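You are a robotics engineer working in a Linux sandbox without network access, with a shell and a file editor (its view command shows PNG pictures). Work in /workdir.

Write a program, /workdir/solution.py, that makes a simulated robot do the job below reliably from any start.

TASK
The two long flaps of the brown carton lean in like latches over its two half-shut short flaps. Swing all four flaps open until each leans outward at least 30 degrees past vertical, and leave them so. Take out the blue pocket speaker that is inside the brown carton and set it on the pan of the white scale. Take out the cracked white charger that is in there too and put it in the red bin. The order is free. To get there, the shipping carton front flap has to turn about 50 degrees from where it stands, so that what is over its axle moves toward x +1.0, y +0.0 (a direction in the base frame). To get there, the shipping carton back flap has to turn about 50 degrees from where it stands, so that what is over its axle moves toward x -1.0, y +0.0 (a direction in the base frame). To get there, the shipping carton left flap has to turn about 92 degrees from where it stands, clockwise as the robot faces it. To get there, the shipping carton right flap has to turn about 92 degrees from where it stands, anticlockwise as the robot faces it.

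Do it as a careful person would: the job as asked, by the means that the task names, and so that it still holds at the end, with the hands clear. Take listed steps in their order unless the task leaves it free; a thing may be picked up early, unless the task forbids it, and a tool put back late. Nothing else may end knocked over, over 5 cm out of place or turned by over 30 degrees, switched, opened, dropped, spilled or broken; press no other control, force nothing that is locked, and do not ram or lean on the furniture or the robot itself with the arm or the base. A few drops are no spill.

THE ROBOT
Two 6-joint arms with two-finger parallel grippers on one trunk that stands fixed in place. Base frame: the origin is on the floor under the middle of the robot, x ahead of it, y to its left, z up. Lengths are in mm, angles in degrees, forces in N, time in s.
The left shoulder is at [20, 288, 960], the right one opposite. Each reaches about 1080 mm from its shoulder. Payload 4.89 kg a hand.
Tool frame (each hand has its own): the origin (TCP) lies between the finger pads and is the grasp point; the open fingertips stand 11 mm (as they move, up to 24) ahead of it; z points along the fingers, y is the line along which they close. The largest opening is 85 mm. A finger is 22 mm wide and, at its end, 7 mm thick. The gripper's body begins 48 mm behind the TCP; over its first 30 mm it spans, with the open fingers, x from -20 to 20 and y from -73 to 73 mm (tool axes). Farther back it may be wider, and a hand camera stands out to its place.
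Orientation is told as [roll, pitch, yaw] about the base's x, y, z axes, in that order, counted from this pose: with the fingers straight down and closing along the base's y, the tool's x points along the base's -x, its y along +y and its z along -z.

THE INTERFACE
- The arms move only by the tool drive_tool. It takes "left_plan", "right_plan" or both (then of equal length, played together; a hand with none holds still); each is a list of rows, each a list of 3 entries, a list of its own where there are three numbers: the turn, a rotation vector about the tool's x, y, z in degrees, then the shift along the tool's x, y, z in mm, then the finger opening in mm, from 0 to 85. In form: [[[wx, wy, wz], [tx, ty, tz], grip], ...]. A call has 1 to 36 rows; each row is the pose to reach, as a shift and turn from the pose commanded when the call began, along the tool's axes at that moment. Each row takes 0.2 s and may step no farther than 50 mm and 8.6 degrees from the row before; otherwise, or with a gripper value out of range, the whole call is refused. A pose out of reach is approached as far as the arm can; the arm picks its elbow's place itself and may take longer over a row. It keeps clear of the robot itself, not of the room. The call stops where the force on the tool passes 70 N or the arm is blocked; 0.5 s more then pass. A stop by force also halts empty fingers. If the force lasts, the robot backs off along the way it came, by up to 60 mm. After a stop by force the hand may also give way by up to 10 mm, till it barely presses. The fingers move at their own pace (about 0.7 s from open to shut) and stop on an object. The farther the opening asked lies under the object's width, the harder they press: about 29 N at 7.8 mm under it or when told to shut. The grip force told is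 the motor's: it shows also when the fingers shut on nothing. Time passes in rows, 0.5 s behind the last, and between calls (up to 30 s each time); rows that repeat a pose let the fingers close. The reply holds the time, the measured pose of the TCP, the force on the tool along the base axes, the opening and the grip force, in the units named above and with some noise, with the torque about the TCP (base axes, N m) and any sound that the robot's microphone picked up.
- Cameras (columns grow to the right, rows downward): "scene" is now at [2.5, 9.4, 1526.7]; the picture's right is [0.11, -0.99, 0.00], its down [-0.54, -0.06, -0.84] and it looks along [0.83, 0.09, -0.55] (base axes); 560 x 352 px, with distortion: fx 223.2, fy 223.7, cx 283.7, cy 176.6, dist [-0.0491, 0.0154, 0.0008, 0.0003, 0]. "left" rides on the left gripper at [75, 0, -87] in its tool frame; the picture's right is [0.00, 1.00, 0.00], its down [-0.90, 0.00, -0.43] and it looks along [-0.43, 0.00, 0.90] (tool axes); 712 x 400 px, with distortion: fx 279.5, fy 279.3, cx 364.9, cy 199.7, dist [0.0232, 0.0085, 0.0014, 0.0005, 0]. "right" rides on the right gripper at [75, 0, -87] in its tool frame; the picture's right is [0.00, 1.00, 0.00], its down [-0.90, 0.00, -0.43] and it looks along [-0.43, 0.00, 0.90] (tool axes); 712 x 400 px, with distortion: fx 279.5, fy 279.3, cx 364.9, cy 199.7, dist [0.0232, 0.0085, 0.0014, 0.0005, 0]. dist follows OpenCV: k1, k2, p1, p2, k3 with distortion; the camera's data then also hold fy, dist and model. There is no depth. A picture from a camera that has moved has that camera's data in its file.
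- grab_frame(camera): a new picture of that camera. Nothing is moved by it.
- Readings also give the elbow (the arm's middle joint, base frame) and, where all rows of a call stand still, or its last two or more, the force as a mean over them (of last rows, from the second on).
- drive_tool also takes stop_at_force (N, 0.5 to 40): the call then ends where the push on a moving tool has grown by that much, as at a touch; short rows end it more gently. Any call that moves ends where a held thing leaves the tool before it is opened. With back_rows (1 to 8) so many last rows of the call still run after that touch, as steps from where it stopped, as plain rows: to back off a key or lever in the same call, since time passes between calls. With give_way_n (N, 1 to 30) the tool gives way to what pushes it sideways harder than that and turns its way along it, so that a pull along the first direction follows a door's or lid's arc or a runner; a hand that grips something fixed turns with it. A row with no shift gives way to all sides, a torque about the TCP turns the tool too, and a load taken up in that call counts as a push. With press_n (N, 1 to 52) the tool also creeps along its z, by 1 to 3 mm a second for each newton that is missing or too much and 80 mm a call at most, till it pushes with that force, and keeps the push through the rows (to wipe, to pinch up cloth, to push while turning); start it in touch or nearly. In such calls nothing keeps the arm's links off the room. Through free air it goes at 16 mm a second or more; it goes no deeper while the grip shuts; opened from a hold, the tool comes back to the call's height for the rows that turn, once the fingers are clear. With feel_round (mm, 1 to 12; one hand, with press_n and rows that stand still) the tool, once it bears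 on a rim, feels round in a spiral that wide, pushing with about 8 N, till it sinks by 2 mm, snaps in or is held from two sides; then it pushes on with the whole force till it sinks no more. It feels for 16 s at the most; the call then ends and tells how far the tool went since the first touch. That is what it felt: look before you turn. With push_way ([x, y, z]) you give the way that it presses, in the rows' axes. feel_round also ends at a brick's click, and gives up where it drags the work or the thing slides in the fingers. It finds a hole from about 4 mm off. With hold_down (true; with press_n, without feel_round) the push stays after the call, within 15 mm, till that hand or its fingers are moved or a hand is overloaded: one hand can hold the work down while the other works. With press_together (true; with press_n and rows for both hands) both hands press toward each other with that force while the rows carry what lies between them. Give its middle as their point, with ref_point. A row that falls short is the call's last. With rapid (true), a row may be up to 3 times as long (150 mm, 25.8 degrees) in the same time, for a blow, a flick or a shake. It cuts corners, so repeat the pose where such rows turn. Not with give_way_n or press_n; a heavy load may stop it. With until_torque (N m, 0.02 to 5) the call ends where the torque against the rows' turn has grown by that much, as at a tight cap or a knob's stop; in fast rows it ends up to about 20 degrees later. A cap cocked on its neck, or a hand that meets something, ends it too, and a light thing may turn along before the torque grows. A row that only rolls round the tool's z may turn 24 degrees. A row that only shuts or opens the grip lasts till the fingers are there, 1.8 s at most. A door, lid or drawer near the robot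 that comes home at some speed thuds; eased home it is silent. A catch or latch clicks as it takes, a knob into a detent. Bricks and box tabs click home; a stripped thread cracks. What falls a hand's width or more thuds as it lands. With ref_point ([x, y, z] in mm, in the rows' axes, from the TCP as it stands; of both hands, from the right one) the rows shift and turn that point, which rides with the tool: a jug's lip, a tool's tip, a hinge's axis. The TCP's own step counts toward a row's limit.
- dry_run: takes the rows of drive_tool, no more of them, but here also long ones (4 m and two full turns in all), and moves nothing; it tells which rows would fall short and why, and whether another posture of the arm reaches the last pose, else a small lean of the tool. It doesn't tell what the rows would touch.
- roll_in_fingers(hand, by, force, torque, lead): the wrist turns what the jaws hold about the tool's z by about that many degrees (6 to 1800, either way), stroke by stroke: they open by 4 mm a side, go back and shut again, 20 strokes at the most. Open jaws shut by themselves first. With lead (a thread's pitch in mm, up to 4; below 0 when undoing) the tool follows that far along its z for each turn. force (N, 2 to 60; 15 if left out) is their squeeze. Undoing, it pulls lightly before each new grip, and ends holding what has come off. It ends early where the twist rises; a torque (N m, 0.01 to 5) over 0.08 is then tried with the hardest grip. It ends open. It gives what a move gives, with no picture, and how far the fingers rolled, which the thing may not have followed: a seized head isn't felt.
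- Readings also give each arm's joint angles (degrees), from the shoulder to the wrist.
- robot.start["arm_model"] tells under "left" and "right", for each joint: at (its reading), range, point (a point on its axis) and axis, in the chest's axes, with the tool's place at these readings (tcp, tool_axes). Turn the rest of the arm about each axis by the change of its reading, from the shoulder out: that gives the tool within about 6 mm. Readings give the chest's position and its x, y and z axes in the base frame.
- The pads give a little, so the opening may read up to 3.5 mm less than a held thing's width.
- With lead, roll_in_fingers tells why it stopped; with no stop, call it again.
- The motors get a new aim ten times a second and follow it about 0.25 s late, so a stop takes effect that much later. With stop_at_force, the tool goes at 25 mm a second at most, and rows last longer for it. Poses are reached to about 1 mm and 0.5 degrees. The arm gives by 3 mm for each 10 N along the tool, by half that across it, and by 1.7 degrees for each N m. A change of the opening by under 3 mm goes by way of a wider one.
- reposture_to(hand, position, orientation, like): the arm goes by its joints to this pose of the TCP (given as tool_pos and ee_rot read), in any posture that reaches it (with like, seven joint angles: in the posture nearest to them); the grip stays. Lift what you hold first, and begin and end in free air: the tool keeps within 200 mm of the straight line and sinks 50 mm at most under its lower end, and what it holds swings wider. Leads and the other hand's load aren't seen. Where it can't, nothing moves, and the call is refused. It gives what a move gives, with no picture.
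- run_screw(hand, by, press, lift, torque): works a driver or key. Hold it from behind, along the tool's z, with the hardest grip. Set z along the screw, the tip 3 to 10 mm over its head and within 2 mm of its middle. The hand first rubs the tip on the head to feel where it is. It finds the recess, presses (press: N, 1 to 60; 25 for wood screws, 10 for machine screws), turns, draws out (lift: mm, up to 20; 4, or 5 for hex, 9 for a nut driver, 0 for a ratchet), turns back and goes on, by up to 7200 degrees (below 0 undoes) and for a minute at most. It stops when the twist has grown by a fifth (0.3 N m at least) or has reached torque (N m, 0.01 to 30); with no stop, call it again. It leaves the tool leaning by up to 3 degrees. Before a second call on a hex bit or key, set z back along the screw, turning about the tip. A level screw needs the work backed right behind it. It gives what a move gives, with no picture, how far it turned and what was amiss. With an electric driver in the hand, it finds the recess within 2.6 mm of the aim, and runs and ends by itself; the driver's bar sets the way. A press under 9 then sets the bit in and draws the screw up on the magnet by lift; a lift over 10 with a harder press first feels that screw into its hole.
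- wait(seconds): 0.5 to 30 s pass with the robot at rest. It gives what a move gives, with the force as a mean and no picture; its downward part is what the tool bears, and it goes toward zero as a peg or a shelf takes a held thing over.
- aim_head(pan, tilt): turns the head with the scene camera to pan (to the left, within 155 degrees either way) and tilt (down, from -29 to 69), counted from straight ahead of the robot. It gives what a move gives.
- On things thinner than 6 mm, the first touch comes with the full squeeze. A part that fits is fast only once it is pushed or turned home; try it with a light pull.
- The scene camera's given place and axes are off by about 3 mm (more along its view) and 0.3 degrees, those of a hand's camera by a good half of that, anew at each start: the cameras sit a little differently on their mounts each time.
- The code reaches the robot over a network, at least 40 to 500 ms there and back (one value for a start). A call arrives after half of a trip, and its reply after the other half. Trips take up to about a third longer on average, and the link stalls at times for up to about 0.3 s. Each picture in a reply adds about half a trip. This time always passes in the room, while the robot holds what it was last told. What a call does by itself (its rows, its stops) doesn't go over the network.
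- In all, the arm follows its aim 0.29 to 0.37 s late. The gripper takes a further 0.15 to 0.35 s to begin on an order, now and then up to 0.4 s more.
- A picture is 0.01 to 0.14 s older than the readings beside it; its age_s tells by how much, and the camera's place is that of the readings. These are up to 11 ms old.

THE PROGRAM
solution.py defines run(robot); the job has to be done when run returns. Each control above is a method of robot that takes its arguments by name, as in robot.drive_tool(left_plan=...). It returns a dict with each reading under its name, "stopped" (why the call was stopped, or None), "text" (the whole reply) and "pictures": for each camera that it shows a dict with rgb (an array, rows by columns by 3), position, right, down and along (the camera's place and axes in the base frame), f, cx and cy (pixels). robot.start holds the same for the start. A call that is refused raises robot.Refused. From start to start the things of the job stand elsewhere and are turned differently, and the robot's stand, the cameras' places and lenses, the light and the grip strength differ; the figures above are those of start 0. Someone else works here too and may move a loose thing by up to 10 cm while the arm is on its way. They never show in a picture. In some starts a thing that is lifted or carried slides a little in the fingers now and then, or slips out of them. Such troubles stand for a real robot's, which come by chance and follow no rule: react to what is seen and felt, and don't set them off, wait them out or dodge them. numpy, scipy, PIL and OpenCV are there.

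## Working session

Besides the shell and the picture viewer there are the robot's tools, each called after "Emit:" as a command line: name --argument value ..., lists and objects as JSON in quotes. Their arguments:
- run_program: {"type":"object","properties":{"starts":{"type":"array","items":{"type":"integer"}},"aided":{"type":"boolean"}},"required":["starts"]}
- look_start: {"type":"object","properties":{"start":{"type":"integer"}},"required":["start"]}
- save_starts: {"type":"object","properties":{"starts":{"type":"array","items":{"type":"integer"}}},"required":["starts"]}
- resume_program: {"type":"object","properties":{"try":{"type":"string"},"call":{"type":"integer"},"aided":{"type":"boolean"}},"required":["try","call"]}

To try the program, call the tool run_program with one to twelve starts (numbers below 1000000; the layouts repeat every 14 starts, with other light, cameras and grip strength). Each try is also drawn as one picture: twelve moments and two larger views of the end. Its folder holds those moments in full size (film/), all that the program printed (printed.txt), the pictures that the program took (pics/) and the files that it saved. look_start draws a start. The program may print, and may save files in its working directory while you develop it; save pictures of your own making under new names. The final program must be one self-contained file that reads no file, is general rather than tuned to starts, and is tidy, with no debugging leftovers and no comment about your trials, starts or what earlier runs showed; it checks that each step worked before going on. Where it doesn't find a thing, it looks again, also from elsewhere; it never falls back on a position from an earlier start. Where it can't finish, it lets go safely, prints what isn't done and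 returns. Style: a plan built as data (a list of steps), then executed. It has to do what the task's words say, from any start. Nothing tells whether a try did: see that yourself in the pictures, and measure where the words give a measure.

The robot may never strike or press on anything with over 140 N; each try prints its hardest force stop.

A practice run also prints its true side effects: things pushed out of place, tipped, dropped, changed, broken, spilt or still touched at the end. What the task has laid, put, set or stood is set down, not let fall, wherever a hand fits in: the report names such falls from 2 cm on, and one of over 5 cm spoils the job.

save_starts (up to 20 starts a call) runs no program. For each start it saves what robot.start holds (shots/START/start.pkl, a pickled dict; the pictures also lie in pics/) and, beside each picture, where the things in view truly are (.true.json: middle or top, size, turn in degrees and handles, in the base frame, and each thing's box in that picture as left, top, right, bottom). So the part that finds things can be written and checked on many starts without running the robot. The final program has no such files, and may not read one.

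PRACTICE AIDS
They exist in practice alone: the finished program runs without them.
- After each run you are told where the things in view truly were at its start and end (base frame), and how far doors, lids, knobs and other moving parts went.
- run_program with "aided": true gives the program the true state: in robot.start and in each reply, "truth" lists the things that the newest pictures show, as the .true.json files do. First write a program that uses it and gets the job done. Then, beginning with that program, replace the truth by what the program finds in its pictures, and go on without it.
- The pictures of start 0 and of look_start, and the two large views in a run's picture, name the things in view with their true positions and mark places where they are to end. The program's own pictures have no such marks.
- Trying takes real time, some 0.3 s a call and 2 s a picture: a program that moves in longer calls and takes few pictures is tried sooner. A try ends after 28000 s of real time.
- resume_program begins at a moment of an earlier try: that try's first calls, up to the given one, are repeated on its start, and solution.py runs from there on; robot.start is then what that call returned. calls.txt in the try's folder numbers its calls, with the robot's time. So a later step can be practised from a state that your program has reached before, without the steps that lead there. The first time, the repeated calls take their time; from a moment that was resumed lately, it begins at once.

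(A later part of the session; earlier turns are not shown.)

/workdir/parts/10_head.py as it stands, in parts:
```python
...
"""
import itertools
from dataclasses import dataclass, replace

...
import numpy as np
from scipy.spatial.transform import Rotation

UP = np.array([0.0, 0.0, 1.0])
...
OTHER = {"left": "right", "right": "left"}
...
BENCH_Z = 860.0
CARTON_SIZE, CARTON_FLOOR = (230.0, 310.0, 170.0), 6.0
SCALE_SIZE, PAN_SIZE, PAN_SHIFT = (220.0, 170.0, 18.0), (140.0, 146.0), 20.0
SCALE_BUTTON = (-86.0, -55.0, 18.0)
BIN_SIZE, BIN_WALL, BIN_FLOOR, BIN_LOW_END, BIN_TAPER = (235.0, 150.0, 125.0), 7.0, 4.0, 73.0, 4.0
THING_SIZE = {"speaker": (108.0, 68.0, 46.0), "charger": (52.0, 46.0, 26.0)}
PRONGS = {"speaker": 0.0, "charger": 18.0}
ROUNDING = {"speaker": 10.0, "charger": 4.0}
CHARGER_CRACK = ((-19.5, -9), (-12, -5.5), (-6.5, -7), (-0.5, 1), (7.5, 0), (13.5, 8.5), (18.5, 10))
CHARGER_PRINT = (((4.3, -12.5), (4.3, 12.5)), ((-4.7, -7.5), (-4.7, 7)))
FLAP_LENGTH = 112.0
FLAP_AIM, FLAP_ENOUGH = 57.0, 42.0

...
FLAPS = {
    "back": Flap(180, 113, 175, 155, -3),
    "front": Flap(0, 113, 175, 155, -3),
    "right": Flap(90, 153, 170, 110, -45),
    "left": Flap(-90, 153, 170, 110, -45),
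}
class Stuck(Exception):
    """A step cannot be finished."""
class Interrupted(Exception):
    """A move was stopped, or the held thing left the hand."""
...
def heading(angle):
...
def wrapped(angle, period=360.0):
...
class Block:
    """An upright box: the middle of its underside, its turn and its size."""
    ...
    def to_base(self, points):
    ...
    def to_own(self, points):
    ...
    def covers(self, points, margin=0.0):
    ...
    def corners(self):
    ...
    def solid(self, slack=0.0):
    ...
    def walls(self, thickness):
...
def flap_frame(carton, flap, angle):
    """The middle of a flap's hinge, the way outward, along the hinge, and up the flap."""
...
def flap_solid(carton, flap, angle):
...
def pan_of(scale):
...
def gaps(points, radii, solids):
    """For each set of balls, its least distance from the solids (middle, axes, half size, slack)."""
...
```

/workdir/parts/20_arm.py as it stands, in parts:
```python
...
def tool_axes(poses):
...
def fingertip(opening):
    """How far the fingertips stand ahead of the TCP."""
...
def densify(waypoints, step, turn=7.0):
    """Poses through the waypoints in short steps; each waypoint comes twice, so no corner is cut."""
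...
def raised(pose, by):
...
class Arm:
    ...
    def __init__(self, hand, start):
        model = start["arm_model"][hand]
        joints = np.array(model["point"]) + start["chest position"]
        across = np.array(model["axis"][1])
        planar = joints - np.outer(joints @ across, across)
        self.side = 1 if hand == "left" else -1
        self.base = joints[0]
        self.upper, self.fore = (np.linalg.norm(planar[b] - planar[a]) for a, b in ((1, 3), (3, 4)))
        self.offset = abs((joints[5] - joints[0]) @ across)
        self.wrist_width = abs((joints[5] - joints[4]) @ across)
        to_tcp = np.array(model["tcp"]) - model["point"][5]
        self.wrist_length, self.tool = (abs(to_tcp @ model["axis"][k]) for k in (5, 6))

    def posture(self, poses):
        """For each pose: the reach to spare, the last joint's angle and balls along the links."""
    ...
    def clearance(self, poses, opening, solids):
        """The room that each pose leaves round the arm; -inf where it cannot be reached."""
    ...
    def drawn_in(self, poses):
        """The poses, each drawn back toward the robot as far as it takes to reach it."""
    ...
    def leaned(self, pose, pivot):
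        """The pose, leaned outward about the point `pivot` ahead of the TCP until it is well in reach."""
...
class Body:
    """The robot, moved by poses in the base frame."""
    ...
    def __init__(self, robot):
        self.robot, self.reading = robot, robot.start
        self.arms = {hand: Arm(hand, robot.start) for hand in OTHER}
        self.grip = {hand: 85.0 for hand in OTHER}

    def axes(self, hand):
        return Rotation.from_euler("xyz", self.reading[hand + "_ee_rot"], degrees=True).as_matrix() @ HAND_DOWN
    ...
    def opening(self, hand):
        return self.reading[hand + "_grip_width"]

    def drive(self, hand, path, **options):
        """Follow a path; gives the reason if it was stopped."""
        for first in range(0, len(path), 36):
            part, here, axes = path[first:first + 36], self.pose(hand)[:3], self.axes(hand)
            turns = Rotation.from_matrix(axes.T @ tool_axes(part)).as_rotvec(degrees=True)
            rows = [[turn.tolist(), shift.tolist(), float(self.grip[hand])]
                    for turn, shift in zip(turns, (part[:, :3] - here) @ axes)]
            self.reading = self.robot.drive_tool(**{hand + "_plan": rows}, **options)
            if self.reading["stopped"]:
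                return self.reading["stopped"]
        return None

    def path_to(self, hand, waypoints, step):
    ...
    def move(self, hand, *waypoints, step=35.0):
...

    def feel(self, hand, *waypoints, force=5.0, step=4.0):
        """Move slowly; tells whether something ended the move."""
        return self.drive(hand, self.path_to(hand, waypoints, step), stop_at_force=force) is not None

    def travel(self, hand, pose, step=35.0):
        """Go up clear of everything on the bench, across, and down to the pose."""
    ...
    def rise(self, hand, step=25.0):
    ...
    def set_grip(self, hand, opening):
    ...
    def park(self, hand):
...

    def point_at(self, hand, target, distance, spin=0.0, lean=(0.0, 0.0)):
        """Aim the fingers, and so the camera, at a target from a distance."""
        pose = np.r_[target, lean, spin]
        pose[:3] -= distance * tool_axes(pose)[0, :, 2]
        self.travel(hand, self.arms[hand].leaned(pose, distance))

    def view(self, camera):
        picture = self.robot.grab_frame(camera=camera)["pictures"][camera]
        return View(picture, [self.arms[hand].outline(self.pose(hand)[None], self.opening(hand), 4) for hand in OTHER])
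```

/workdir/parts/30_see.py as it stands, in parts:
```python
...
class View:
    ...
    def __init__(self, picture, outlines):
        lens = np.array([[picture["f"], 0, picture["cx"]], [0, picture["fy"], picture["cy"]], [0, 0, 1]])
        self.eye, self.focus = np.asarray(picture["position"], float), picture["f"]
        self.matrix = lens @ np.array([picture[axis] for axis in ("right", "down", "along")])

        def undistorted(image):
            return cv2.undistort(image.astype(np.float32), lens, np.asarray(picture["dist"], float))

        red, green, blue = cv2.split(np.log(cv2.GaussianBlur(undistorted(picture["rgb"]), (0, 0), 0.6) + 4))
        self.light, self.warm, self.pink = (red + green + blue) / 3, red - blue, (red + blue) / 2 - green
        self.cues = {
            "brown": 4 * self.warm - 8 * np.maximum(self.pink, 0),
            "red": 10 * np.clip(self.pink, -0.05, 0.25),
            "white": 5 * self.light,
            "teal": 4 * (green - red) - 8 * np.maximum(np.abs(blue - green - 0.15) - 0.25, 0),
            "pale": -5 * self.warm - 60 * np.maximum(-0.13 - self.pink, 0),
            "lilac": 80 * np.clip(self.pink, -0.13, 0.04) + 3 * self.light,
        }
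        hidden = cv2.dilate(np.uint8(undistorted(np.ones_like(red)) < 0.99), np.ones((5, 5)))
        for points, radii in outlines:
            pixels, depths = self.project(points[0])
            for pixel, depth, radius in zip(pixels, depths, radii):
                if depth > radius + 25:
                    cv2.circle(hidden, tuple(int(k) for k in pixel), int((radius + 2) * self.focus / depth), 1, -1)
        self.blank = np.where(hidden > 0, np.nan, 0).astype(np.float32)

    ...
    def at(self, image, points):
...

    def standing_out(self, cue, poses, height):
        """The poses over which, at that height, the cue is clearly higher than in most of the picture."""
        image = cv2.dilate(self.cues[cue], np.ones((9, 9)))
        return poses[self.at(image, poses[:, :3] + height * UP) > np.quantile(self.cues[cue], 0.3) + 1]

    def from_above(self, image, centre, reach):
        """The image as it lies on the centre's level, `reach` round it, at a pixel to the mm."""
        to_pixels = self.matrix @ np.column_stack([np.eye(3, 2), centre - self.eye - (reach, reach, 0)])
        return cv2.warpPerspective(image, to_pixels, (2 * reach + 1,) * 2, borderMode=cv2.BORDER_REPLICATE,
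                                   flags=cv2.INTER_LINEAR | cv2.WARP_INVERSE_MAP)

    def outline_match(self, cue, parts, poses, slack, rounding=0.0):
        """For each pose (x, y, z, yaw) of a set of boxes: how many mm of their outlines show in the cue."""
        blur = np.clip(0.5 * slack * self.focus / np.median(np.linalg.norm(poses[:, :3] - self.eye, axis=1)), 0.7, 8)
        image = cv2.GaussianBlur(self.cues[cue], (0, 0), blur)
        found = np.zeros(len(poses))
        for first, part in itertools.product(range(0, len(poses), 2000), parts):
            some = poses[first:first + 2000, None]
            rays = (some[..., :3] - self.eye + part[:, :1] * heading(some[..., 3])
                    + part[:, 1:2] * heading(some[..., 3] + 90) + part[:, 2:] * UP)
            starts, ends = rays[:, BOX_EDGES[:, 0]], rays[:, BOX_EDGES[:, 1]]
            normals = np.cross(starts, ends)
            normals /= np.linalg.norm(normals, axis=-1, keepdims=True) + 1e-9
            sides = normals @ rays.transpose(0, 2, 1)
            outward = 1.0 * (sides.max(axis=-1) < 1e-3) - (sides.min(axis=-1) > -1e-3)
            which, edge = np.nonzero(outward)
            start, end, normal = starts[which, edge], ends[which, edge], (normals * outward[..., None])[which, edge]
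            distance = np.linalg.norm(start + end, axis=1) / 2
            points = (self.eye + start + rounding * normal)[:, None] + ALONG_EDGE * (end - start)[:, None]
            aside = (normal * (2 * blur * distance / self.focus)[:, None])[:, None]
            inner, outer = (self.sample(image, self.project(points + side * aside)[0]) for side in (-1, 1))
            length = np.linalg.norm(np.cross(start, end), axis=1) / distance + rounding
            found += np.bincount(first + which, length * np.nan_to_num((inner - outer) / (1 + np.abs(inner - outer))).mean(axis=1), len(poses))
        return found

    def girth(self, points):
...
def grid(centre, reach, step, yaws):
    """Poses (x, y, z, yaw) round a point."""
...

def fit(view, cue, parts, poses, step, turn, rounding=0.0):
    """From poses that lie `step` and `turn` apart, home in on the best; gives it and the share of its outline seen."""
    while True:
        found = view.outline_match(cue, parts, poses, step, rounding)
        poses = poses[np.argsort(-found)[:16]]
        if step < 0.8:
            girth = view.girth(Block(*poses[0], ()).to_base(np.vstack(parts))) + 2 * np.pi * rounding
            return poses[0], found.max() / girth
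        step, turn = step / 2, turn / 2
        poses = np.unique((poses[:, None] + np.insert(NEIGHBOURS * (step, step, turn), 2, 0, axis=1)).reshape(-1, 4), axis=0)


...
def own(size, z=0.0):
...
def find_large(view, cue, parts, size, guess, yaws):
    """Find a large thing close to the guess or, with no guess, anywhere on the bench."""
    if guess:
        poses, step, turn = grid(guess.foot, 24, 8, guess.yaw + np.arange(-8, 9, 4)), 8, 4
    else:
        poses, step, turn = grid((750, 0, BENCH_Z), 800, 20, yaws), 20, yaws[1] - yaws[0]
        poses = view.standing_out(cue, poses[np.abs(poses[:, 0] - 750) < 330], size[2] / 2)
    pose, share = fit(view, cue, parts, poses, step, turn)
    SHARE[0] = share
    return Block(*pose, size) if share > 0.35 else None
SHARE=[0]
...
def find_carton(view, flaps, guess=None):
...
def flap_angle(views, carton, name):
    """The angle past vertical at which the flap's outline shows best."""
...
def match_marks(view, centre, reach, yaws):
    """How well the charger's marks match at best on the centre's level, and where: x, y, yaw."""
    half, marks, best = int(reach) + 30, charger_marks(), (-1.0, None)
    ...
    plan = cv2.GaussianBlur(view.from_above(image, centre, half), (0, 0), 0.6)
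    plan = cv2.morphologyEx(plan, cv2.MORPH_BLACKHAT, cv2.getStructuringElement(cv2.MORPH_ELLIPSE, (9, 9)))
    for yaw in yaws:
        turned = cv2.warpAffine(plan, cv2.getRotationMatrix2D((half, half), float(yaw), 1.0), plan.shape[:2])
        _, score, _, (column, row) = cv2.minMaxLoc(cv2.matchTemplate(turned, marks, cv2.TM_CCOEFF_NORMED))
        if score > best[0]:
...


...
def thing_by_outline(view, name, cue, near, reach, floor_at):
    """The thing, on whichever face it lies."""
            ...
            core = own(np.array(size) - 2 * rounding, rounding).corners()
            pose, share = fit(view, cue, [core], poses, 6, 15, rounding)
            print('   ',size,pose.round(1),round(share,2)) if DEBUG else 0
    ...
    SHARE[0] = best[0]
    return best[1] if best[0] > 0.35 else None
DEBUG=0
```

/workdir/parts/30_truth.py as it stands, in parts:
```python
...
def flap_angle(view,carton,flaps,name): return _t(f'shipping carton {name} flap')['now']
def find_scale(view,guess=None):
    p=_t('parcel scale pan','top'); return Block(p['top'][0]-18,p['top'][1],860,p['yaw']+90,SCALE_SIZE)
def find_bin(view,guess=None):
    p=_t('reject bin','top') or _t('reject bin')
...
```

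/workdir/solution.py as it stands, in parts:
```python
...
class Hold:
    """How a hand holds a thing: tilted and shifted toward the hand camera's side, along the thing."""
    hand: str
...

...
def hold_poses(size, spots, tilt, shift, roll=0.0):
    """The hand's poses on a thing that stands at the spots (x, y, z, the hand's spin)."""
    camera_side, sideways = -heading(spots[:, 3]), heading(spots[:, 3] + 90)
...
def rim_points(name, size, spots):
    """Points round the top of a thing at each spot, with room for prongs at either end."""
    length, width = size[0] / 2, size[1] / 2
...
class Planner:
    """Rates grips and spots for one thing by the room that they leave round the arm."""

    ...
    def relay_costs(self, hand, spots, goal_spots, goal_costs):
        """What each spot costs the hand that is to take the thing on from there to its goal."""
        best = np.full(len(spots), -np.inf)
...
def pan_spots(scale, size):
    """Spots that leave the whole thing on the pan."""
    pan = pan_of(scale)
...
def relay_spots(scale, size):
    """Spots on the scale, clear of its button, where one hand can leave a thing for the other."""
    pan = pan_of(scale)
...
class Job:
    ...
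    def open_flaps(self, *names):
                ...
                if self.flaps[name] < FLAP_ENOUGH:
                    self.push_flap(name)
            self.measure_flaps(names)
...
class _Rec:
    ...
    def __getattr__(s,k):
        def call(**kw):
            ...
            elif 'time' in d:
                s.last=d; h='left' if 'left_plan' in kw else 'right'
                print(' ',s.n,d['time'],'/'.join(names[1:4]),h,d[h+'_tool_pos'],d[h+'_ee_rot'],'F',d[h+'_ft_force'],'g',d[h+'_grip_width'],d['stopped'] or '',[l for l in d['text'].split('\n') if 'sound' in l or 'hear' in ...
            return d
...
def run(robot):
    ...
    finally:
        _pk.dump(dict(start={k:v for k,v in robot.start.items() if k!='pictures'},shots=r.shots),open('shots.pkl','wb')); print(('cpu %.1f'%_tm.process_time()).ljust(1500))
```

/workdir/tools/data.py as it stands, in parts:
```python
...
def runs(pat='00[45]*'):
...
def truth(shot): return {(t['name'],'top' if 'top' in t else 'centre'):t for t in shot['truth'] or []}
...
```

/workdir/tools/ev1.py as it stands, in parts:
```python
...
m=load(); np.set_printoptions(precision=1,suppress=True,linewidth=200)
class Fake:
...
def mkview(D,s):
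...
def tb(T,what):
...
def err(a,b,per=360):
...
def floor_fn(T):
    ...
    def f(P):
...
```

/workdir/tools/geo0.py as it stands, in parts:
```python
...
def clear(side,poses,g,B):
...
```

```bash
cd /workdir && python - <<'E'
p='/workdir/parts/30_see.py'; s=open(p).read()
s=s.replace('''    for yaw in yaws:
        turned = cv2.warpAffine(plan, cv2.getRotationMatrix2D((half, half), float(yaw), 1.0), plan.shape[:2])
''','''    noise_floor = np.float32(np.indices(plan.shape).sum(axis=0) % 2 * 0.016)
    for yaw in yaws:
        turned = cv2.warpAffine(plan, cv2.getRotationMatrix2D((half, half), float(yaw), 1), plan.shape[:2]) + noise_floor
''')
open(p,'w').write(s)
E
cd tools; python ev3.py charger | awk '$(NF-1)<0.84' | sed 's/  */ /g'
python - <<'E'
from ev1 import *
for what,cues in (('speaker',{866:'teal',878:'teal'}),('charger',{866:'pale',864:'pale',878:'lilac'})):
    V=[]
    for name,D in runs():
        T={}
        for i,s in enumerate(D['shots']):
            t=truth(s); T.update(t); b=tb(t,what)
            if i<4 or s['cam']=='scene' or s['by'][1]=='set_down' or b is None: continue
            if np.hypot(*(b.foot-s['reading'][s['cam']+'_tool_pos'])[:2])>60: continue
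            V.append((name,i,mkview(D,s),b,dict(T)))
    for r in ((6,8,10,12,14) if what=='speaker' else (2,4,6)):
        core=m.own(np.array(m.THING_SIZE[what])-2*r,r).corners()
        print(what,r,np.mean([m.fit(v,cues[b.z],[core],m.grid(b.foot,4,2,[b.yaw]),2,2,r)[1] for _,_,v,b,_ in V]))
for name,i,v,b,T in V:
    a=m.thing_by_outline(v,'charger',cues[b.z],b.foot+(30,-40,0),130,floor_fn(T)); print(name[4:],i,b.z,err(a,b,180),a and a.size[2],round(m.SHARE[0],2))
E
```

```text
start4 21 left look z 864.0 vis 4 None None 0.47 1.3s
start4 26 right look z 864.0 vis 4 None None 0.49 1.3s
start4 31 right look z 864.0 vis 4 None None 0.54 1.3s
start11 7 left pick_up z 866.0 vis 4 -0.0 -2.4 -1.0 26.0 0.82 0.9s
start11 12 right pick_up z 878.0 vis 3 None None 0.61 0.9s
start11 22 left look z 864.0 vis 4 None None 0.43 0.9s
start12 12 right pick_up z 878.0 vis 4 0.8 -3.3 -1.0 26.0 0.77 1.3s
start12 16 left look z 864.0 vis 4 None None 0.52 1.0s
start19 12 right pick_up z 878.0 vis 4 1.4 2.2 0.0 26.0 0.83 1.4s
start19 16 left look z 864.0 vis 2 None None 0.61 1.2s
start2 12 right pick_up z 878.0 vis 4 -1.9 -0.4 -1.0 26.0 0.82 1.4s
start2 16 left look z 864.0 vis 4 None None 0.51 1.4s
start3 12 right pick_up z 878.0 vis 4 -0.5 -3.0 0.0 26.0 0.82 1.3s
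start3 16 left look z 864.0 vis 2 None None 0.49 1.4s
speaker 6 0.6719983075965622
speaker 8 0.6755928735335172
speaker 10 0.6734229058049636
speaker 12 0.6432802142238003
speaker 14 0.6051068206675296
charger 2 0.5169119238570145
charger 4 0.5484385694118328
charger 6 0.5714974175894094
start4 6 866.0   2.0   3.2    0.0 26.0 0.54
start4 7 866.0   2.0   4.0    0.0 26.0 0.52
start4 10 878.0   2.8  -1.2    0.0 26.0 0.61
start4 11 878.0  -0.2   1.8    1.9 26.0 0.51
start4 12 878.0   0.5   1.8    0.0 26.0 0.42
start4 16 878.0   0.5  -2.8   -2.8 26.0 0.54
start4 17 878.0   7.2  -5.8   -0.9 26.0 0.45
start4 20 864.0               None None 0.29
start11 5 866.0  -0.2   1.0    0.0 26.0 0.57
start11 6 866.0  -0.2  -0.5    0.0 26.0 0.57
start11 7 866.0  -1.0  -3.5   -1.9 26.0 0.42
start11 10 878.0  -1.8   1.0    0.0 26.0 0.64
start11 11 878.0  -0.2   1.0    0.0 26.0 0.53
start11 14 878.0   0.5   4.7   87.1 26.0 0.52
start11 15 878.0   2.8   1.7   -1.0 26.0 0.48
start11 16 878.0  -1.8   6.2   87.1 26.0 0.63
start11 17 878.0  -1.0   3.2   -4.8 26.0 0.54
start11 18 878.0   1.2   2.5   -2.9 26.0 0.52
start11 21 864.0               None None 0.31
start12 5 866.0  -1.0  -1.2    0.0 26.0 0.61
start12 6 866.0  -1.8  -0.5    0.0 26.0 0.59
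start12 7 866.0  -1.0  -0.5   -1.9 26.0 0.51
start12 10 878.0  -2.5  -4.2   -5.6 26.0 0.61
start12 11 878.0  -4.0  -1.2   88.1 26.0 0.45
start12 12 878.0               None None 0.34
start12 15 864.0               None None 0.0
start19 4 866.0   4.2  -0.5    0.0 26.0 0.61
start19 6 866.0   2.0   3.2    0.0 26.0 0.56
start19 7 866.0   2.0   4.0    0.0 26.0 0.57
start19 10 878.0   0.5   1.8    0.0 26.0 0.62
start19 11 878.0   2.8   1.8    0.0 26.0 0.47
start19 12 878.0 -67.8  10.0  -90.0 46.0 0.39
start19 15 864.0               None None 0.0
start2 4 866.0  -0.2  -0.5    0.0 26.0 0.61
start2 6 866.0  -1.8   1.0    0.0 26.0 0.57
start2 7 866.0  -1.8   1.8    0.0 26.0 0.57
start2 10 878.0  -4.0  -0.5    1.9 26.0 0.58
start2 11 878.0  -2.5   0.2    1.9 26.0 0.46
start2 12 878.0  -4.8  74.5   88.1 46.0 0.38
start2 15 864.0               None None 0.23
start3 6 866.0  -0.2  -1.2    0.0 26.0 0.58
start3 7 866.0  -0.2  -1.2    0.0 26.0 0.56
start3 10 878.0  -4.0  -1.2    0.0 26.0 0.63
start3 11 878.0   2.0   2.5    0.0 26.0 0.47
start3 12 878.0  -3.2  -1.2   13.1 26.0 0.37
start3 15 864.0               None None 0.0
start8 6 866.0   1.2  -2.0    0.0 26.0 0.55
```

```bash
cd /workdir && python - <<'E'
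p='/workdir/parts/30_see.py'; s=open(p).read()
a=s.index('    def standing_out'); b=s.index('    def from_above')
s=s[:a]+'''    def likeliest(self, cue, poses, height):
        """The poses over which, at that height, the cue is highest."""
        values = self.at(cv2.dilate(self.cues[cue], np.ones((9, 9))), poses[:, :3] + height * UP)
        return poses[np.argsort(-values)[:12000]]

'''+s[b:]
s=s.replace("view.standing_out(","view.likeliest(")
s=s.replace('''            "pale": -5 * self.warm - 60 * np.maximum(-0.13 - self.pink, 0),
            "lilac": 80 * np.clip(self.pink, -0.13, 0.04) + 3 * self.light,
''','''            "lilac": 80 * np.maximum(0.04 - np.abs(self.pink - 0.04), -0.13) + 2 * self.light - 3 * self.warm,
''')
s=s.replace('''            found += np.bincount(first + which, length * np.nan_to_num((inner - outer) / (1 + np.abs(inner - outer))).mean(axis=1), len(poses))
        return found
''','''            shown = length * np.nan_to_num((inner - outer) / (1 + np.abs(inner - outer))).mean(axis=1)
            np.add.at(found, first + which, shown)
            np.add.at(lopsided, first + which, shown[:, None] * normal)
        return found - closed * np.linalg.norm(lopsided, axis=1)
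''')
s=s.replace("        found = np.zeros(len(poses))\n","        found, lopsided = np.zeros(len(poses)), np.zeros((len(poses), 3))\n")
s=s.replace("slack, rounding=0.0):","slack, rounding=0.0, closed=0.0):").replace("turn, rounding=0.0):","turn, rounding=0.0, closed=0.0):").replace("poses, step, rounding)","poses, step, rounding, closed)")
s=s.replace("6, 15, rounding)","6, 15, rounding, 0.8)").replace("best[0] > 0.35","best[0] > 0.0")
s=s.replace("np.add.at(lopsided, first + which, shown[:, None] * normal)","np.add.at(lopsided, first + which, shown[:, None] * (normal @ self.matrix[:2].T))") if 0 else s
open(p,'w').write(s)
p='/workdir/parts/10_head.py'; s=open(p).read()
s=s.replace('ROUNDING = {"speaker": 10.0, "charger": 4.0}','ROUNDING = {"speaker": 9.0, "charger": 5.0}'); open(p,'w').write(s)
E
cd tools; cat > ev4.py <<'E'
from ev1 import *
what=sys.argv[1]; cue={'speaker':'teal','charger':'lilac'}[what]; good=[];bad=[]
for name,D in runs(*sys.argv[2:]):
    T={}
    for i,s in enumerate(D['shots']):
        t=truth(s); T.update(t); b=tb(T,what)
        if s['cam']=='scene' or s['by'][1]!='look': continue
        v=mkview(D,s); c=np.r_[s['reading'][s['cam']+'_tool_pos'][:2],860]
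        a=m.thing_by_outline(v,what,cue,c,190,floor_fn(T))
        ok=b and a and np.hypot(a.x-b.x,a.y-b.y)<9 and a.size==b.size
        inr=b and np.abs(b.foot-c)[:2].max()<170
        if ok: good.append((round(m.SHARE[0],2),name[9:],i,int(b.z),int(m.wrapped(a.yaw-b.yaw,180))))
        else: bad.append((round(m.SHARE[0],2),name[9:],i,'MISS' if inr else '',a and (int(a.z),int(a.size[2]))))
print('good',sorted(good)); print('bad',sorted(bad)[::-1])
E
(python ev4.py charger &  python ev4.py speaker > /tmp/o2; wait; cat /tmp/o2) | sed 's/np.float64//g'
python - <<'E'
from ev1 import *
for name,D in runs():
    T={}; S=D['shots']; fl={n:f.ajar for n,f in m.FLAPS.items()}
    c=m.find_carton(mkview(D,S[2]),fl,m.find_carton(mkview(D,S[0]),fl))
    last=[i for i,s in enumerate(S) if s['cam']=='scene' and i>12][:1]
    for i in [2,3,4]+last:
        s=S[i]; T.update(truth(s)); v=mkview(D,s)
        if i==3: fl.update(back=57,front=57)
        if i==4: fl.update(left=57,right=57)
        c2=m.find_carton(v,fl,c); sh=m.SHARE[0]
        print(name[4:],i,s['cam'],err(c2,tb(T,'carton')),'%.2f'%sh,' '.join('%s %3.0f/%3.0f'%(n,m.flap_angle([v],c2 or c,n),T[f'shipping carton {n} flap','centre']['now']) for n in fl))
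E
```

```text
good [((0.52), '11', 13, 878, 0), ((0.53), '12', 10, 878, -1), ((0.54), '2', 10, 878, 0), ((0.57), '11', 16, 878, 0), ((0.58), '19', 10, 878, 0), ((0.58), '4', 10, 878, 0), ((0.59), '11', 10, 878, 0), ((0.59), '19', 2, 866, 13), ((0.6), '3', 10, 878, 0), ((0.74), '11', 5, 866, 1), ((0.74), '12', 5, 866, -1), ((0.74), '2', 5, 866, 1), ((0.75), '19', 5, 866, 1), ((0.76), '8', 4, 866, -1), ((0.76), '8', 5, 866, 0), ((0.77), '8', 7, 866, 0), ((0.78), '4', 4, 866, -3), ((0.79), '12', 4, 866, -3), ((0.79), '2', 4, 866, 0), ((0.8), '11', 4, 866, 0), ((0.8), '19', 4, 866, 0), ((0.8), '3', 4, 866, 0), ((0.8), '4', 5, 866, -9), ((0.81), '12', 2, 866, 0), ((0.82), '3', 2, 866, 0), ((0.82), '8', 2, 866, -1), ((0.83), '2', 2, 866, 0), ((0.84), '3', 5, 866, 0), ((0.86), '12', 15, 864, 1), ((0.87), '11', 21, 864, 0), ((0.87), '4', 20, 864, 1), ((0.88), '3', 15, 864, 2), ((0.9), '19', 15, 864, 2), ((0.94), '2', 15, 864, 2)]
bad [((0.77), '2', 3, 'MISS', (866, 52)), ((0.77), '19', 3, 'MISS', (866, 52)), ((0.76), '8', 3, 'MISS', (866, 52)), ((0.74), '11', 3, 'MISS', (866, 46)), ((0.66), '3', 3, 'MISS', (866, 26)), ((0.63), '4', 3, 'MISS', (866, 52)), ((0.62), '12', 3, 'MISS', (866, 26)), ((0.56), '4', 1, '', (860, 46)), ((0.55), '11', 2, 'MISS', (866, 26)), ((0.48), '4', 15, '', (860, 46)), ((0.47), '4', 2, 'MISS', (866, 52)), ((0.47), '11', 27, '', (864, 46)), ((0.46), '3', 21, '', (878, 26)), ((0.43), '2', 21, '', (878, 46)), ((0.43), '19', 21, '', (878, 26)), ((0.43), '12', 21, '', (878, 46)), ((0.42), '4', 26, '', (878, 26)), ((0.39), '3', 1, '', (864, 46)), ((0.39), '19', 16, '', (866, 52)), ((0.38), '4', 31, '', (878, 46)), ((0.38), '4', 21, '', (866, 46)), ((0.38), '12', 16, '', (860, 46)), ((0.38), '12', 1, '', (878, 52)), ((0.37), '8', 1, '', (860, 46)), ((0.37), '2',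 1, '', (860, 46)), ((0.34), '11', 1, '', (860, 52)), ((0.33), '19', 1, '', (878, 26)), ((0.3), '3', 16, '', (860, 46)), ((0.3), '2', 16, '', (860, 52)), ((0.3), '11', 22, '', (866, 46))]
good [((0.53), '3', 21, 878, 0), ((0.56), '4', 26, 878, -1), ((0.58), '12', 21, 878, 0), ((0.6), '19', 21, 878, 0), ((0.62), '11', 27, 878, -1), ((0.63), '2', 21, 878, 0), ((0.63), '4', 31, 878, 0), ((0.63), '8', 5, 866, 0), ((0.63), '8', 7, 866, 0), ((0.65), '19', 5, 866, 0), ((0.65), '4', 5, 866, -1), ((0.66), '4', 4, 866, 0), ((0.67), '11', 5, 866, 0), ((0.67), '19', 16, 866, 0), ((0.67), '8', 4, 866, 0), ((0.68), '11', 22, 866, 0), ((0.68), '2', 5, 866, 0), ((0.68), '4', 21, 866, -1), ((0.7), '11', 4, 866, 0), ((0.7), '2', 16, 866, 0), ((0.71), '12', 5, 866, 0), ((0.71), '19', 4, 866, 0), ((0.71), '3', 5, 866, 0), ((0.71), '4', 2, 866, -1), ((0.72), '12', 16, 866, 0), ((0.72), '2', 4, 866, 0), ((0.72), '3', 16, 866, 0), ((0.72), '8', 3, 866, 0), ((0.73), '11', 3, 866, 0), ((0.73), '19', 3, 866, 0), ((0.74), '3', 4, 866, 0), ((0.74), '4', 3, 866, 0), ((0.74), '8', 2, 866, 0), ((0.75), '12', 2, 866, -1), ((0.75), '12', 4, 866, 0), ((0.76), '12', 3, 866, 0), ((0.76), '19', 2, 866, 0), ((0.76), '2', 2, 866, 0), ((0.76), '2', 3, 866, 0), ((0.76), '3', 2, 866, 0), ((0.77), '11', 2, 866, 0), ((0.77), '3', 3, 866, 0)]
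bad [((0.34), '11', 21, '', (864, 68)), ((0.3), '19', 15, '', (864, 68)), ((0.3), '11', 1, '', (860, 68)), ((0.28), '2', 1, '', (860, 68)), ((0.27), '4', 20, '', (864, 68)), ((0.26), '3', 15, '', (860, 68)), ((0.25), '4', 15, '', (860, 108)), ((0.25), '3', 1, '', (860, 46)), ((0.24), '8', 1, '', (860, 108)), ((0.21), '4', 1, '', (860, 108)), ((0.18), '2', 15, '', (860, 68)), ((0.18), '11', 13, '', (860, 108)), ((0.17), '12', 1, '', (860, 68)), ((0.16), '11', 10, '', (860, 108)), ((0.15), '19', 1, '', (860, 68)), ((0.14), '12', 15, '', (860, 46)), ((0.13), '4', 10, '', (860, 108)), ((0.13), '2', 10, '', (860, 108)), ((0.11), '12', 10, '', (860, 108)), ((0.09), '3', 10, '', (860, 68)), ((0.08), '19', 10, '', (864, 68)), ((0.06), '11', 16, '', (860, 108))]
start4 2 left   5.8  -2.6    0.2 0.57 back   0/ -3 front  -4/ -3 right -58/-45 left -56/-45
start4 3 left               None 0.28 back -28/ 57 front  64/ 60 right -60/-46 left -42/-46
start4 4 left               None 0.28 back  -6/ 58 front  60/ 60 right  54/ 57 left  56/ 58
start4 13 scene  12.8  -4.6    0.7 0.61 back -56/ 58 front  60/ 60 right  58/ 57 left  60/ 58
start11 2 left  -0.5   0.2   -0.1 0.46 back -30/ -3 front  -4/ -3 right -40/-45 left -54/-45
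start11 3 left               None 0.27 back  64/ 57 front  64/ 57 right -42/-46 left -44/-46
start11 4 left               None 0.28 back -30/ 58 front  62/ 58 right  62/ 58 left  64/ 58
start11 19 scene   2.5  -3.8    1.4 0.62 back -38/ 58 front  62/ 58 right  58/ 58 left  58/ 58
start12 2 left  -1.5  -1.8    0.2 0.65 back  -2/ -3 front  -2/ -3 right -60/-45 left -56/-45
start12 3 left               None 0.35 back  66/ 57 front  54/ 57 right -42/-46 left -42/-46
start12 4 left               None 0.33 back -16/ 58 front  58/ 57 right  58/ 57 left -54/ 56
start12 13 scene  12.5   4.2    1.2 0.63 back -54/ 58 front  58/ 57 right  56/ 58 left  58/ 56
start19 2 left   3.0  -1.4    0.0 0.57 back -28/ -3 front  -2/ -3 right -40/-45 left -54/-45
start19 3 left               None 0.28 back -50/ 57 front  60/ 56 right -56/-46 left -42/-46
start19 4 left               None 0.33 back -26/ 57 front  32/ 57 right  54/ 58 left  56/ 58
start19 13 scene  15.0   1.1    1.5 0.61 back  -2/ 58 front  58/ 57 right  56/ 58 left  60/ 58
start2 2 left  -0.9  -1.8    0.1 0.64 back  -2/ -3 front  -2/ -3 right -60/-45 left -54/-45
start2 3 left               None 0.32 back -44/ 57 front  58/ 57 right -40/-46 left -42/-46
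start2 4 left   5.1   2.2    0.4 0.36 back -18/ 58 front  62/ 58 right  62/ 58 left  44/ 57
start2 13 scene  15.6   8.8    1.6 0.60 back -54/ 58 front  54/ 58 right  54/ 58 left  60/ 57
start3 2 left   1.1  -1.6    0.1 0.62 back   0/ -3 front  -4/ -3 right -60/-45 left -58/-45
start3 3 left               None 0.33 back -36/ 57 front  60/ 56 right -38/-46 left -42/-46
start3 4 left               None 0.32 back -10/ 59 front  60/ 58 right  62/ 56 left  42/ 56
start3 13 scene  16.1   3.9    1.1 0.65 back -58/ 59 front  58/ 58 right  56/ 56 left  60/ 56
start8 2 left   2.8  -2.1   -0.1 0.57 back   0/ -3 front  -4/ -3 right -60/-45 left -54/-45
start8 3 left               None 0.32 back -34/ 57 front  62/ 57 right -34/-46 left -44/-46
start8 4 left               None 0.28 back -10/ 58 front  60/ 57 right  62/ 57 left  42/ 56
```

```bash
cd /workdir && cp -r parts parts_v1 && cat > parts/30_see.py <<'E'
# ---------------------------------------------------------------- seeing

BOX_EDGES = np.array([(a, a | bit) for a in range(8) for bit in (1, 2, 4) if not a & bit])
ALONG_EDGE = np.linspace(0.12, 0.88, 8)[:, None]
NEIGHBOURS = np.array(list(itertools.product((-1.0, 0.0, 1.0), (-1.0, 0.0, 1.0), (0.0,), (-1.0, 0.0, 1.0))))


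@dataclass(frozen=True)
class Shape:
    """What to look for: the corners of some boxes, grown by a rounding, that stand out in a cue."""
    cue: str
    parts: list
    rounding: float = 0.0


class View:
    """One undistorted picture, with its cues: maps that are higher on a thing than beside it."""

    def __init__(self, picture, outlines):
        lens = np.array([[picture["f"], 0, picture["cx"]], [0, picture["fy"], picture["cy"]], [0, 0, 1]])
        self.eye, self.focus = np.asarray(picture["position"], float), picture["f"]
        self.matrix = lens @ np.array([picture[axis] for axis in ("right", "down", "along")])

        def undistorted(image):
            return cv2.undistort(image.astype(np.float32), lens, np.asarray(picture["dist"], float))

        red, green, blue = cv2.split(np.log(cv2.GaussianBlur(undistorted(picture["rgb"]), (0, 0), 0.6) + 4))
        self.light, self.pink, warm = (red + green + blue) / 3, (red + blue) / 2 - green, red - blue
        self.cues = {
            "carton": 4 * warm - 8 * np.maximum(self.pink, 0),
            "bin": 10 * np.clip(self.pink, -0.05, 0.25),
            "scale": 5 * self.light,
            "speaker": 4 * (green - red) - 8 * np.maximum(np.abs(blue - green - 0.15) - 0.25, 0),
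            "charger": 80 * np.maximum(0.04 - np.abs(self.pink - 0.04), -0.13) + 2 * self.light - 3 * warm,
        }
        hidden = cv2.dilate(np.uint8(undistorted(np.ones_like(red)) < 0.99), np.ones((5, 5)))
        for points, radii in outlines:
            for pixel, depth, radius in zip(*self.project(points[0]), radii):
                if depth > radius + 25:
                    cv2.circle(hidden, tuple(int(k) for k in pixel), int((radius + 2) * self.focus / depth), 1, -1)
        self.blank = np.where(hidden > 0, np.nan, 0).astype(np.float32)

    def project(self, points):
        """The pixels of points, and their depths."""
        seen = (points - self.eye) @ self.matrix.T
        return seen[..., :2] / np.maximum(seen[..., 2:], 1.0), seen[..., 2]

    def at(self, image, points):
        """The image at the points; NaN outside it and where the robot is in the way."""
        pixels = np.moveaxis(self.project(np.asarray(points))[0][..., ::-1], -1, 0)
        return map_coordinates(image + self.blank, pixels, order=1, cval=np.nan)

    def from_above(self, image, centre, reach):
        """The image as it lies on the centre's level, `reach` round it, at a pixel to the mm."""
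        to_pixels = self.matrix @ np.column_stack([np.eye(3, 2), centre - self.eye - (reach, reach, 0)])
        return cv2.warpPerspective(image, to_pixels, (2 * reach + 1,) * 2, borderMode=cv2.BORDER_REPLICATE,
                                   flags=cv2.INTER_LINEAR | cv2.WARP_INVERSE_MAP)

    def outline_match(self, shape, poses, slack, closed=0.0):
        """For each pose (x, y, z, yaw): the mm of the shape's outline that show, less some if all lie on one side."""
        blur = np.clip(0.5 * slack * self.focus / np.median(np.linalg.norm(poses[:, :3] - self.eye, axis=1)), 0.7, 8)
        image = cv2.GaussianBlur(self.cues[shape.cue], (0, 0), blur)
        found, lopsided = np.zeros(len(poses)), np.zeros((len(poses), 3))
        axes = np.stack([heading(poses[:, 3]), heading(poses[:, 3] + 90), np.tile(UP, (len(poses), 1))], axis=1)
        for corners in shape.parts:
            rays = poses[:, None, :3] - self.eye + corners @ axes
            starts, ends = rays[:, BOX_EDGES[:, 0]], rays[:, BOX_EDGES[:, 1]]
            normals = np.cross(starts, ends)
            normals /= np.linalg.norm(normals, axis=-1, keepdims=True) + 1e-9
            sides = normals @ rays.transpose(0, 2, 1)
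            outward = 1.0 * (sides.max(axis=-1) < 1e-3) - (sides.min(axis=-1) > -1e-3)
            which, edge = np.nonzero(outward)
            start, end, normal = starts[which, edge], ends[which, edge], (normals * outward[..., None])[which, edge]
            distance = np.linalg.norm(start + end, axis=1) / 2
            points = (self.eye + start + shape.rounding * normal)[:, None] + ALONG_EDGE * (end - start)[:, None]
            aside = (normal * (2 * blur * distance / self.focus)[:, None])[:, None]
            contrast = np.nan_to_num(self.at(image, points - aside) - self.at(image, points + aside))
            length = np.linalg.norm(np.cross(start, end), axis=1) / distance + shape.rounding
            shown = length * (contrast / (1 + np.abs(contrast))).mean(axis=1)
            np.add.at(found, which, shown)
            np.add.at(lopsided, which, shown[:, None] * normal)
        return found - closed * np.linalg.norm(lopsided, axis=1)

    def girth(self, shape, pose):
        """The length of the shape's whole outline, in mm."""
        rays = Block(*pose, ()).to_base(np.vstack(shape.parts)) - self.eye
        middle = rays.mean(axis=0)
        flat = (rays * (middle @ middle) / (rays @ middle)[:, None]) @ np.linalg.svd(middle[None])[2][1:].T
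        return cv2.arcLength(cv2.convexHull(np.float32(flat)), True) + 2 * np.pi * shape.rounding

    def fit(self, shape, poses, step, turn, closed=0.0):
        """Home in from poses that lie `step` and `turn` apart; gives the share of the outline seen, and the pose."""
        middles = poses[:, :3] + np.vstack(shape.parts)[:, 2].mean() * UP
        poses = poses[np.argsort(-self.at(cv2.dilate(self.cues[shape.cue], np.ones((9, 9))), middles))[:12000]]
        while True:
            found = self.outline_match(shape, poses, step, closed)
            poses = poses[np.argsort(-found)[:16]]
            if step < 0.8:
                return found.max() / self.girth(shape, poses[0]), poses[0]
            step, turn = step / 2, turn / 2
            poses = np.unique((poses[:, None] + NEIGHBOURS * (step, step, 0, turn)).reshape(-1, 4), axis=0)


def grid(centre, reach, step, yaws):
    """Poses (x, y, z, yaw) round a point."""
    offsets = step * np.arange(-(reach // step), reach // step + 1)
    return np.stack(np.meshgrid(centre[0] + offsets, centre[1] + offsets, centre[2], yaws), axis=-1).reshape(-1, 4)


def corners_of(solid):
    middle, axes, half, _ = solid
    return middle + (np.array(list(itertools.product((-1, 1), repeat=3))) * half) @ axes.T


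def at_origin(size, z=0.0):
    return Block(0.0, 0.0, z, 0.0, size)


def find_large(view, shape, size, guess, yaws):
    """Find a large thing round the guess or, with no guess, anywhere on the bench."""
    if guess:
        share, pose = view.fit(shape, grid(guess.foot, 110, 10, guess.yaw + np.arange(-15, 16, 5)), 10, 5)
    else:
        poses = grid((750, 0, BENCH_Z), 800, 20, yaws)
        share, pose = view.fit(shape, poses[np.abs(poses[:, 0] - 750) < 330], 20, yaws[1] - yaws[0])
    return Block(*pose, size) if share > (0.3 if guess else 0.45) else None


def flap_corners(name, angle):
    return corners_of(flap_solid(at_origin(CARTON_SIZE), FLAPS[name], angle))


def find_carton(view, guess, flaps):
    parts = [at_origin(CARTON_SIZE).corners()] + [flap_corners(name, angle) for name, angle in flaps.items()]
    return find_large(view, Shape("carton", parts), CARTON_SIZE, guess, np.arange(-30, 31, 10))


def flap_angle(sightings, name):
    """The angle past vertical at which a flap's outline shows best in some views, each with the carton seen in it."""
    def shown(angle):
        shape = Shape("carton", [flap_corners(name, angle)])
        return sum(view.outline_match(shape, np.array([[*carton.foot, carton.yaw]]), 4.0)[0] for view, carton in sightings)

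    return max(np.arange(FLAPS[name].ajar - 6.0, 68.0, 2.0), key=shown)


def find_bin(view, guess):
    low_end = at_origin((*BIN_SIZE[:2], BIN_LOW_END)).walls(BIN_WALL)[0]
    parts = np.array([corners_of(wall) for wall in [low_end, *at_origin(BIN_SIZE).walls(BIN_WALL)[1:]]])
    parts[..., :2] -= np.sign(parts[..., :2]) * BIN_TAPER * (1 - parts[..., 2:] / BIN_SIZE[2])
    return find_large(view, Shape("bin", parts), BIN_SIZE, guess, np.arange(-180, 180, 12))


def find_scale(view, guess):
    top = at_origin((*SCALE_SIZE[:2], 1.0), SCALE_SIZE[2] - 1).corners()
    scale = find_large(view, Shape("scale", [top]), SCALE_SIZE, guess, np.arange(-90, 90, 10))
    if scale and not guess:
        ways = scale, replace(scale, yaw=wrapped(scale.yaw + 180))
        shade = cv2.erode(view.light, np.ones((5, 5)))
        return min(ways, key=lambda way: view.at(shade, [way.to_base(SCALE_BUTTON)])[0])
    return scale


def charger_marks():
    """The charger's top at a pixel to the mm, as dark and green marks: a crack and two lines of print."""
    crack, words = np.zeros((2, 39 * 8, 45 * 8), np.float32)
    cv2.polylines(crack, [np.int32(8 * (np.array(CHARGER_CRACK) + (22.5, 19.5)))], False, 1.0, 8)
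    cv2.polylines(words, np.int32(8 * (np.array(CHARGER_PRINT) + (22.5, 19.5))), False, 1.0, 30)
    marks = cv2.resize(np.dstack([1.5 * crack + 0.6 * words, 0.6 * words]), (45, 39), interpolation=cv2.INTER_AREA)
    return cv2.GaussianBlur(marks, (0, 0), 1.0)


def match_marks(view, centre, reach, yaws):
    """How well the charger's marks match at best on the centre's level, and where: x, y, yaw."""
    half, marks, best = int(reach) + 30, charger_marks(), (-1.0, None)
    pixels_to_the_mm = view.focus / (view.eye[2] - centre[2])
    image = cv2.GaussianBlur(np.dstack([view.light, 3 * view.pink]), (0, 0), pixels_to_the_mm / 2)
    plan = cv2.GaussianBlur(view.from_above(image, centre, half), (0, 0), 0.6)
    plan = cv2.morphologyEx(plan, cv2.MORPH_BLACKHAT, cv2.getStructuringElement(cv2.MORPH_ELLIPSE, (9, 9)))
    noise_floor = np.float32(np.indices(plan.shape).sum(axis=0) % 2 * 0.016)
    for yaw in yaws:
        turned = cv2.warpAffine(plan, cv2.getRotationMatrix2D((half, half), float(yaw), 1), plan.shape[:2])
        _, score, _, (column, row) = cv2.minMaxLoc(cv2.matchTemplate(turned + noise_floor, marks, cv2.TM_CCOEFF_NORMED))
        if score > best[0]:
            best = score, (*Block(*centre, yaw, ()).to_base([column + 22 - half, row + 19 - half, 0])[:2], yaw)
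    return best


def find_by_marks(view, near, reach, floor_at):
    """The charger, if it lies face up within reach of a point."""
    size = THING_SIZE["charger"]
    levels = np.unique(floor_at(grid(near, reach, 10, [0])[:, :3]))
    levels = levels[np.diff(levels, prepend=0) > 8]
    score, (x, y, yaw) = max(match_marks(view, (*near[:2], z + size[2]), reach, range(0, 360, 10)) for z in levels)
    for _ in range(2):
        floor = float(floor_at(np.array([x, y, 0])))
        score, (x, y, yaw) = match_marks(view, (x, y, floor + size[2]), 15, yaw + np.arange(-6, 7))
    return Block(x, y, floor, wrapped(yaw), size) if score > 0.68 else None


def ways_to_lie(name):
    """The thing's length, width and height on each of its faces."""
    sides = THING_SIZE[name]
    return [(*sides[:k], *sides[k + 1:], sides[k]) for k in range(3)]


def find_by_outline(view, name, sizes, near, reach, floor_at, least=0.48, closed=0.8):
    """The thing within reach of a point, lying in one of the given ways."""
    poses, rounding, found = grid(near, reach, 6, np.arange(-90, 90, 15)), ROUNDING[name], []
    poses[:, 2] = floor_at(poses[:, :3])
    for size in sizes:
        core = at_origin(np.array(size) - 2 * rounding, rounding).corners()
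        found.append((*view.fit(Shape(name, [core], rounding), poses, 6, 15, closed), size))
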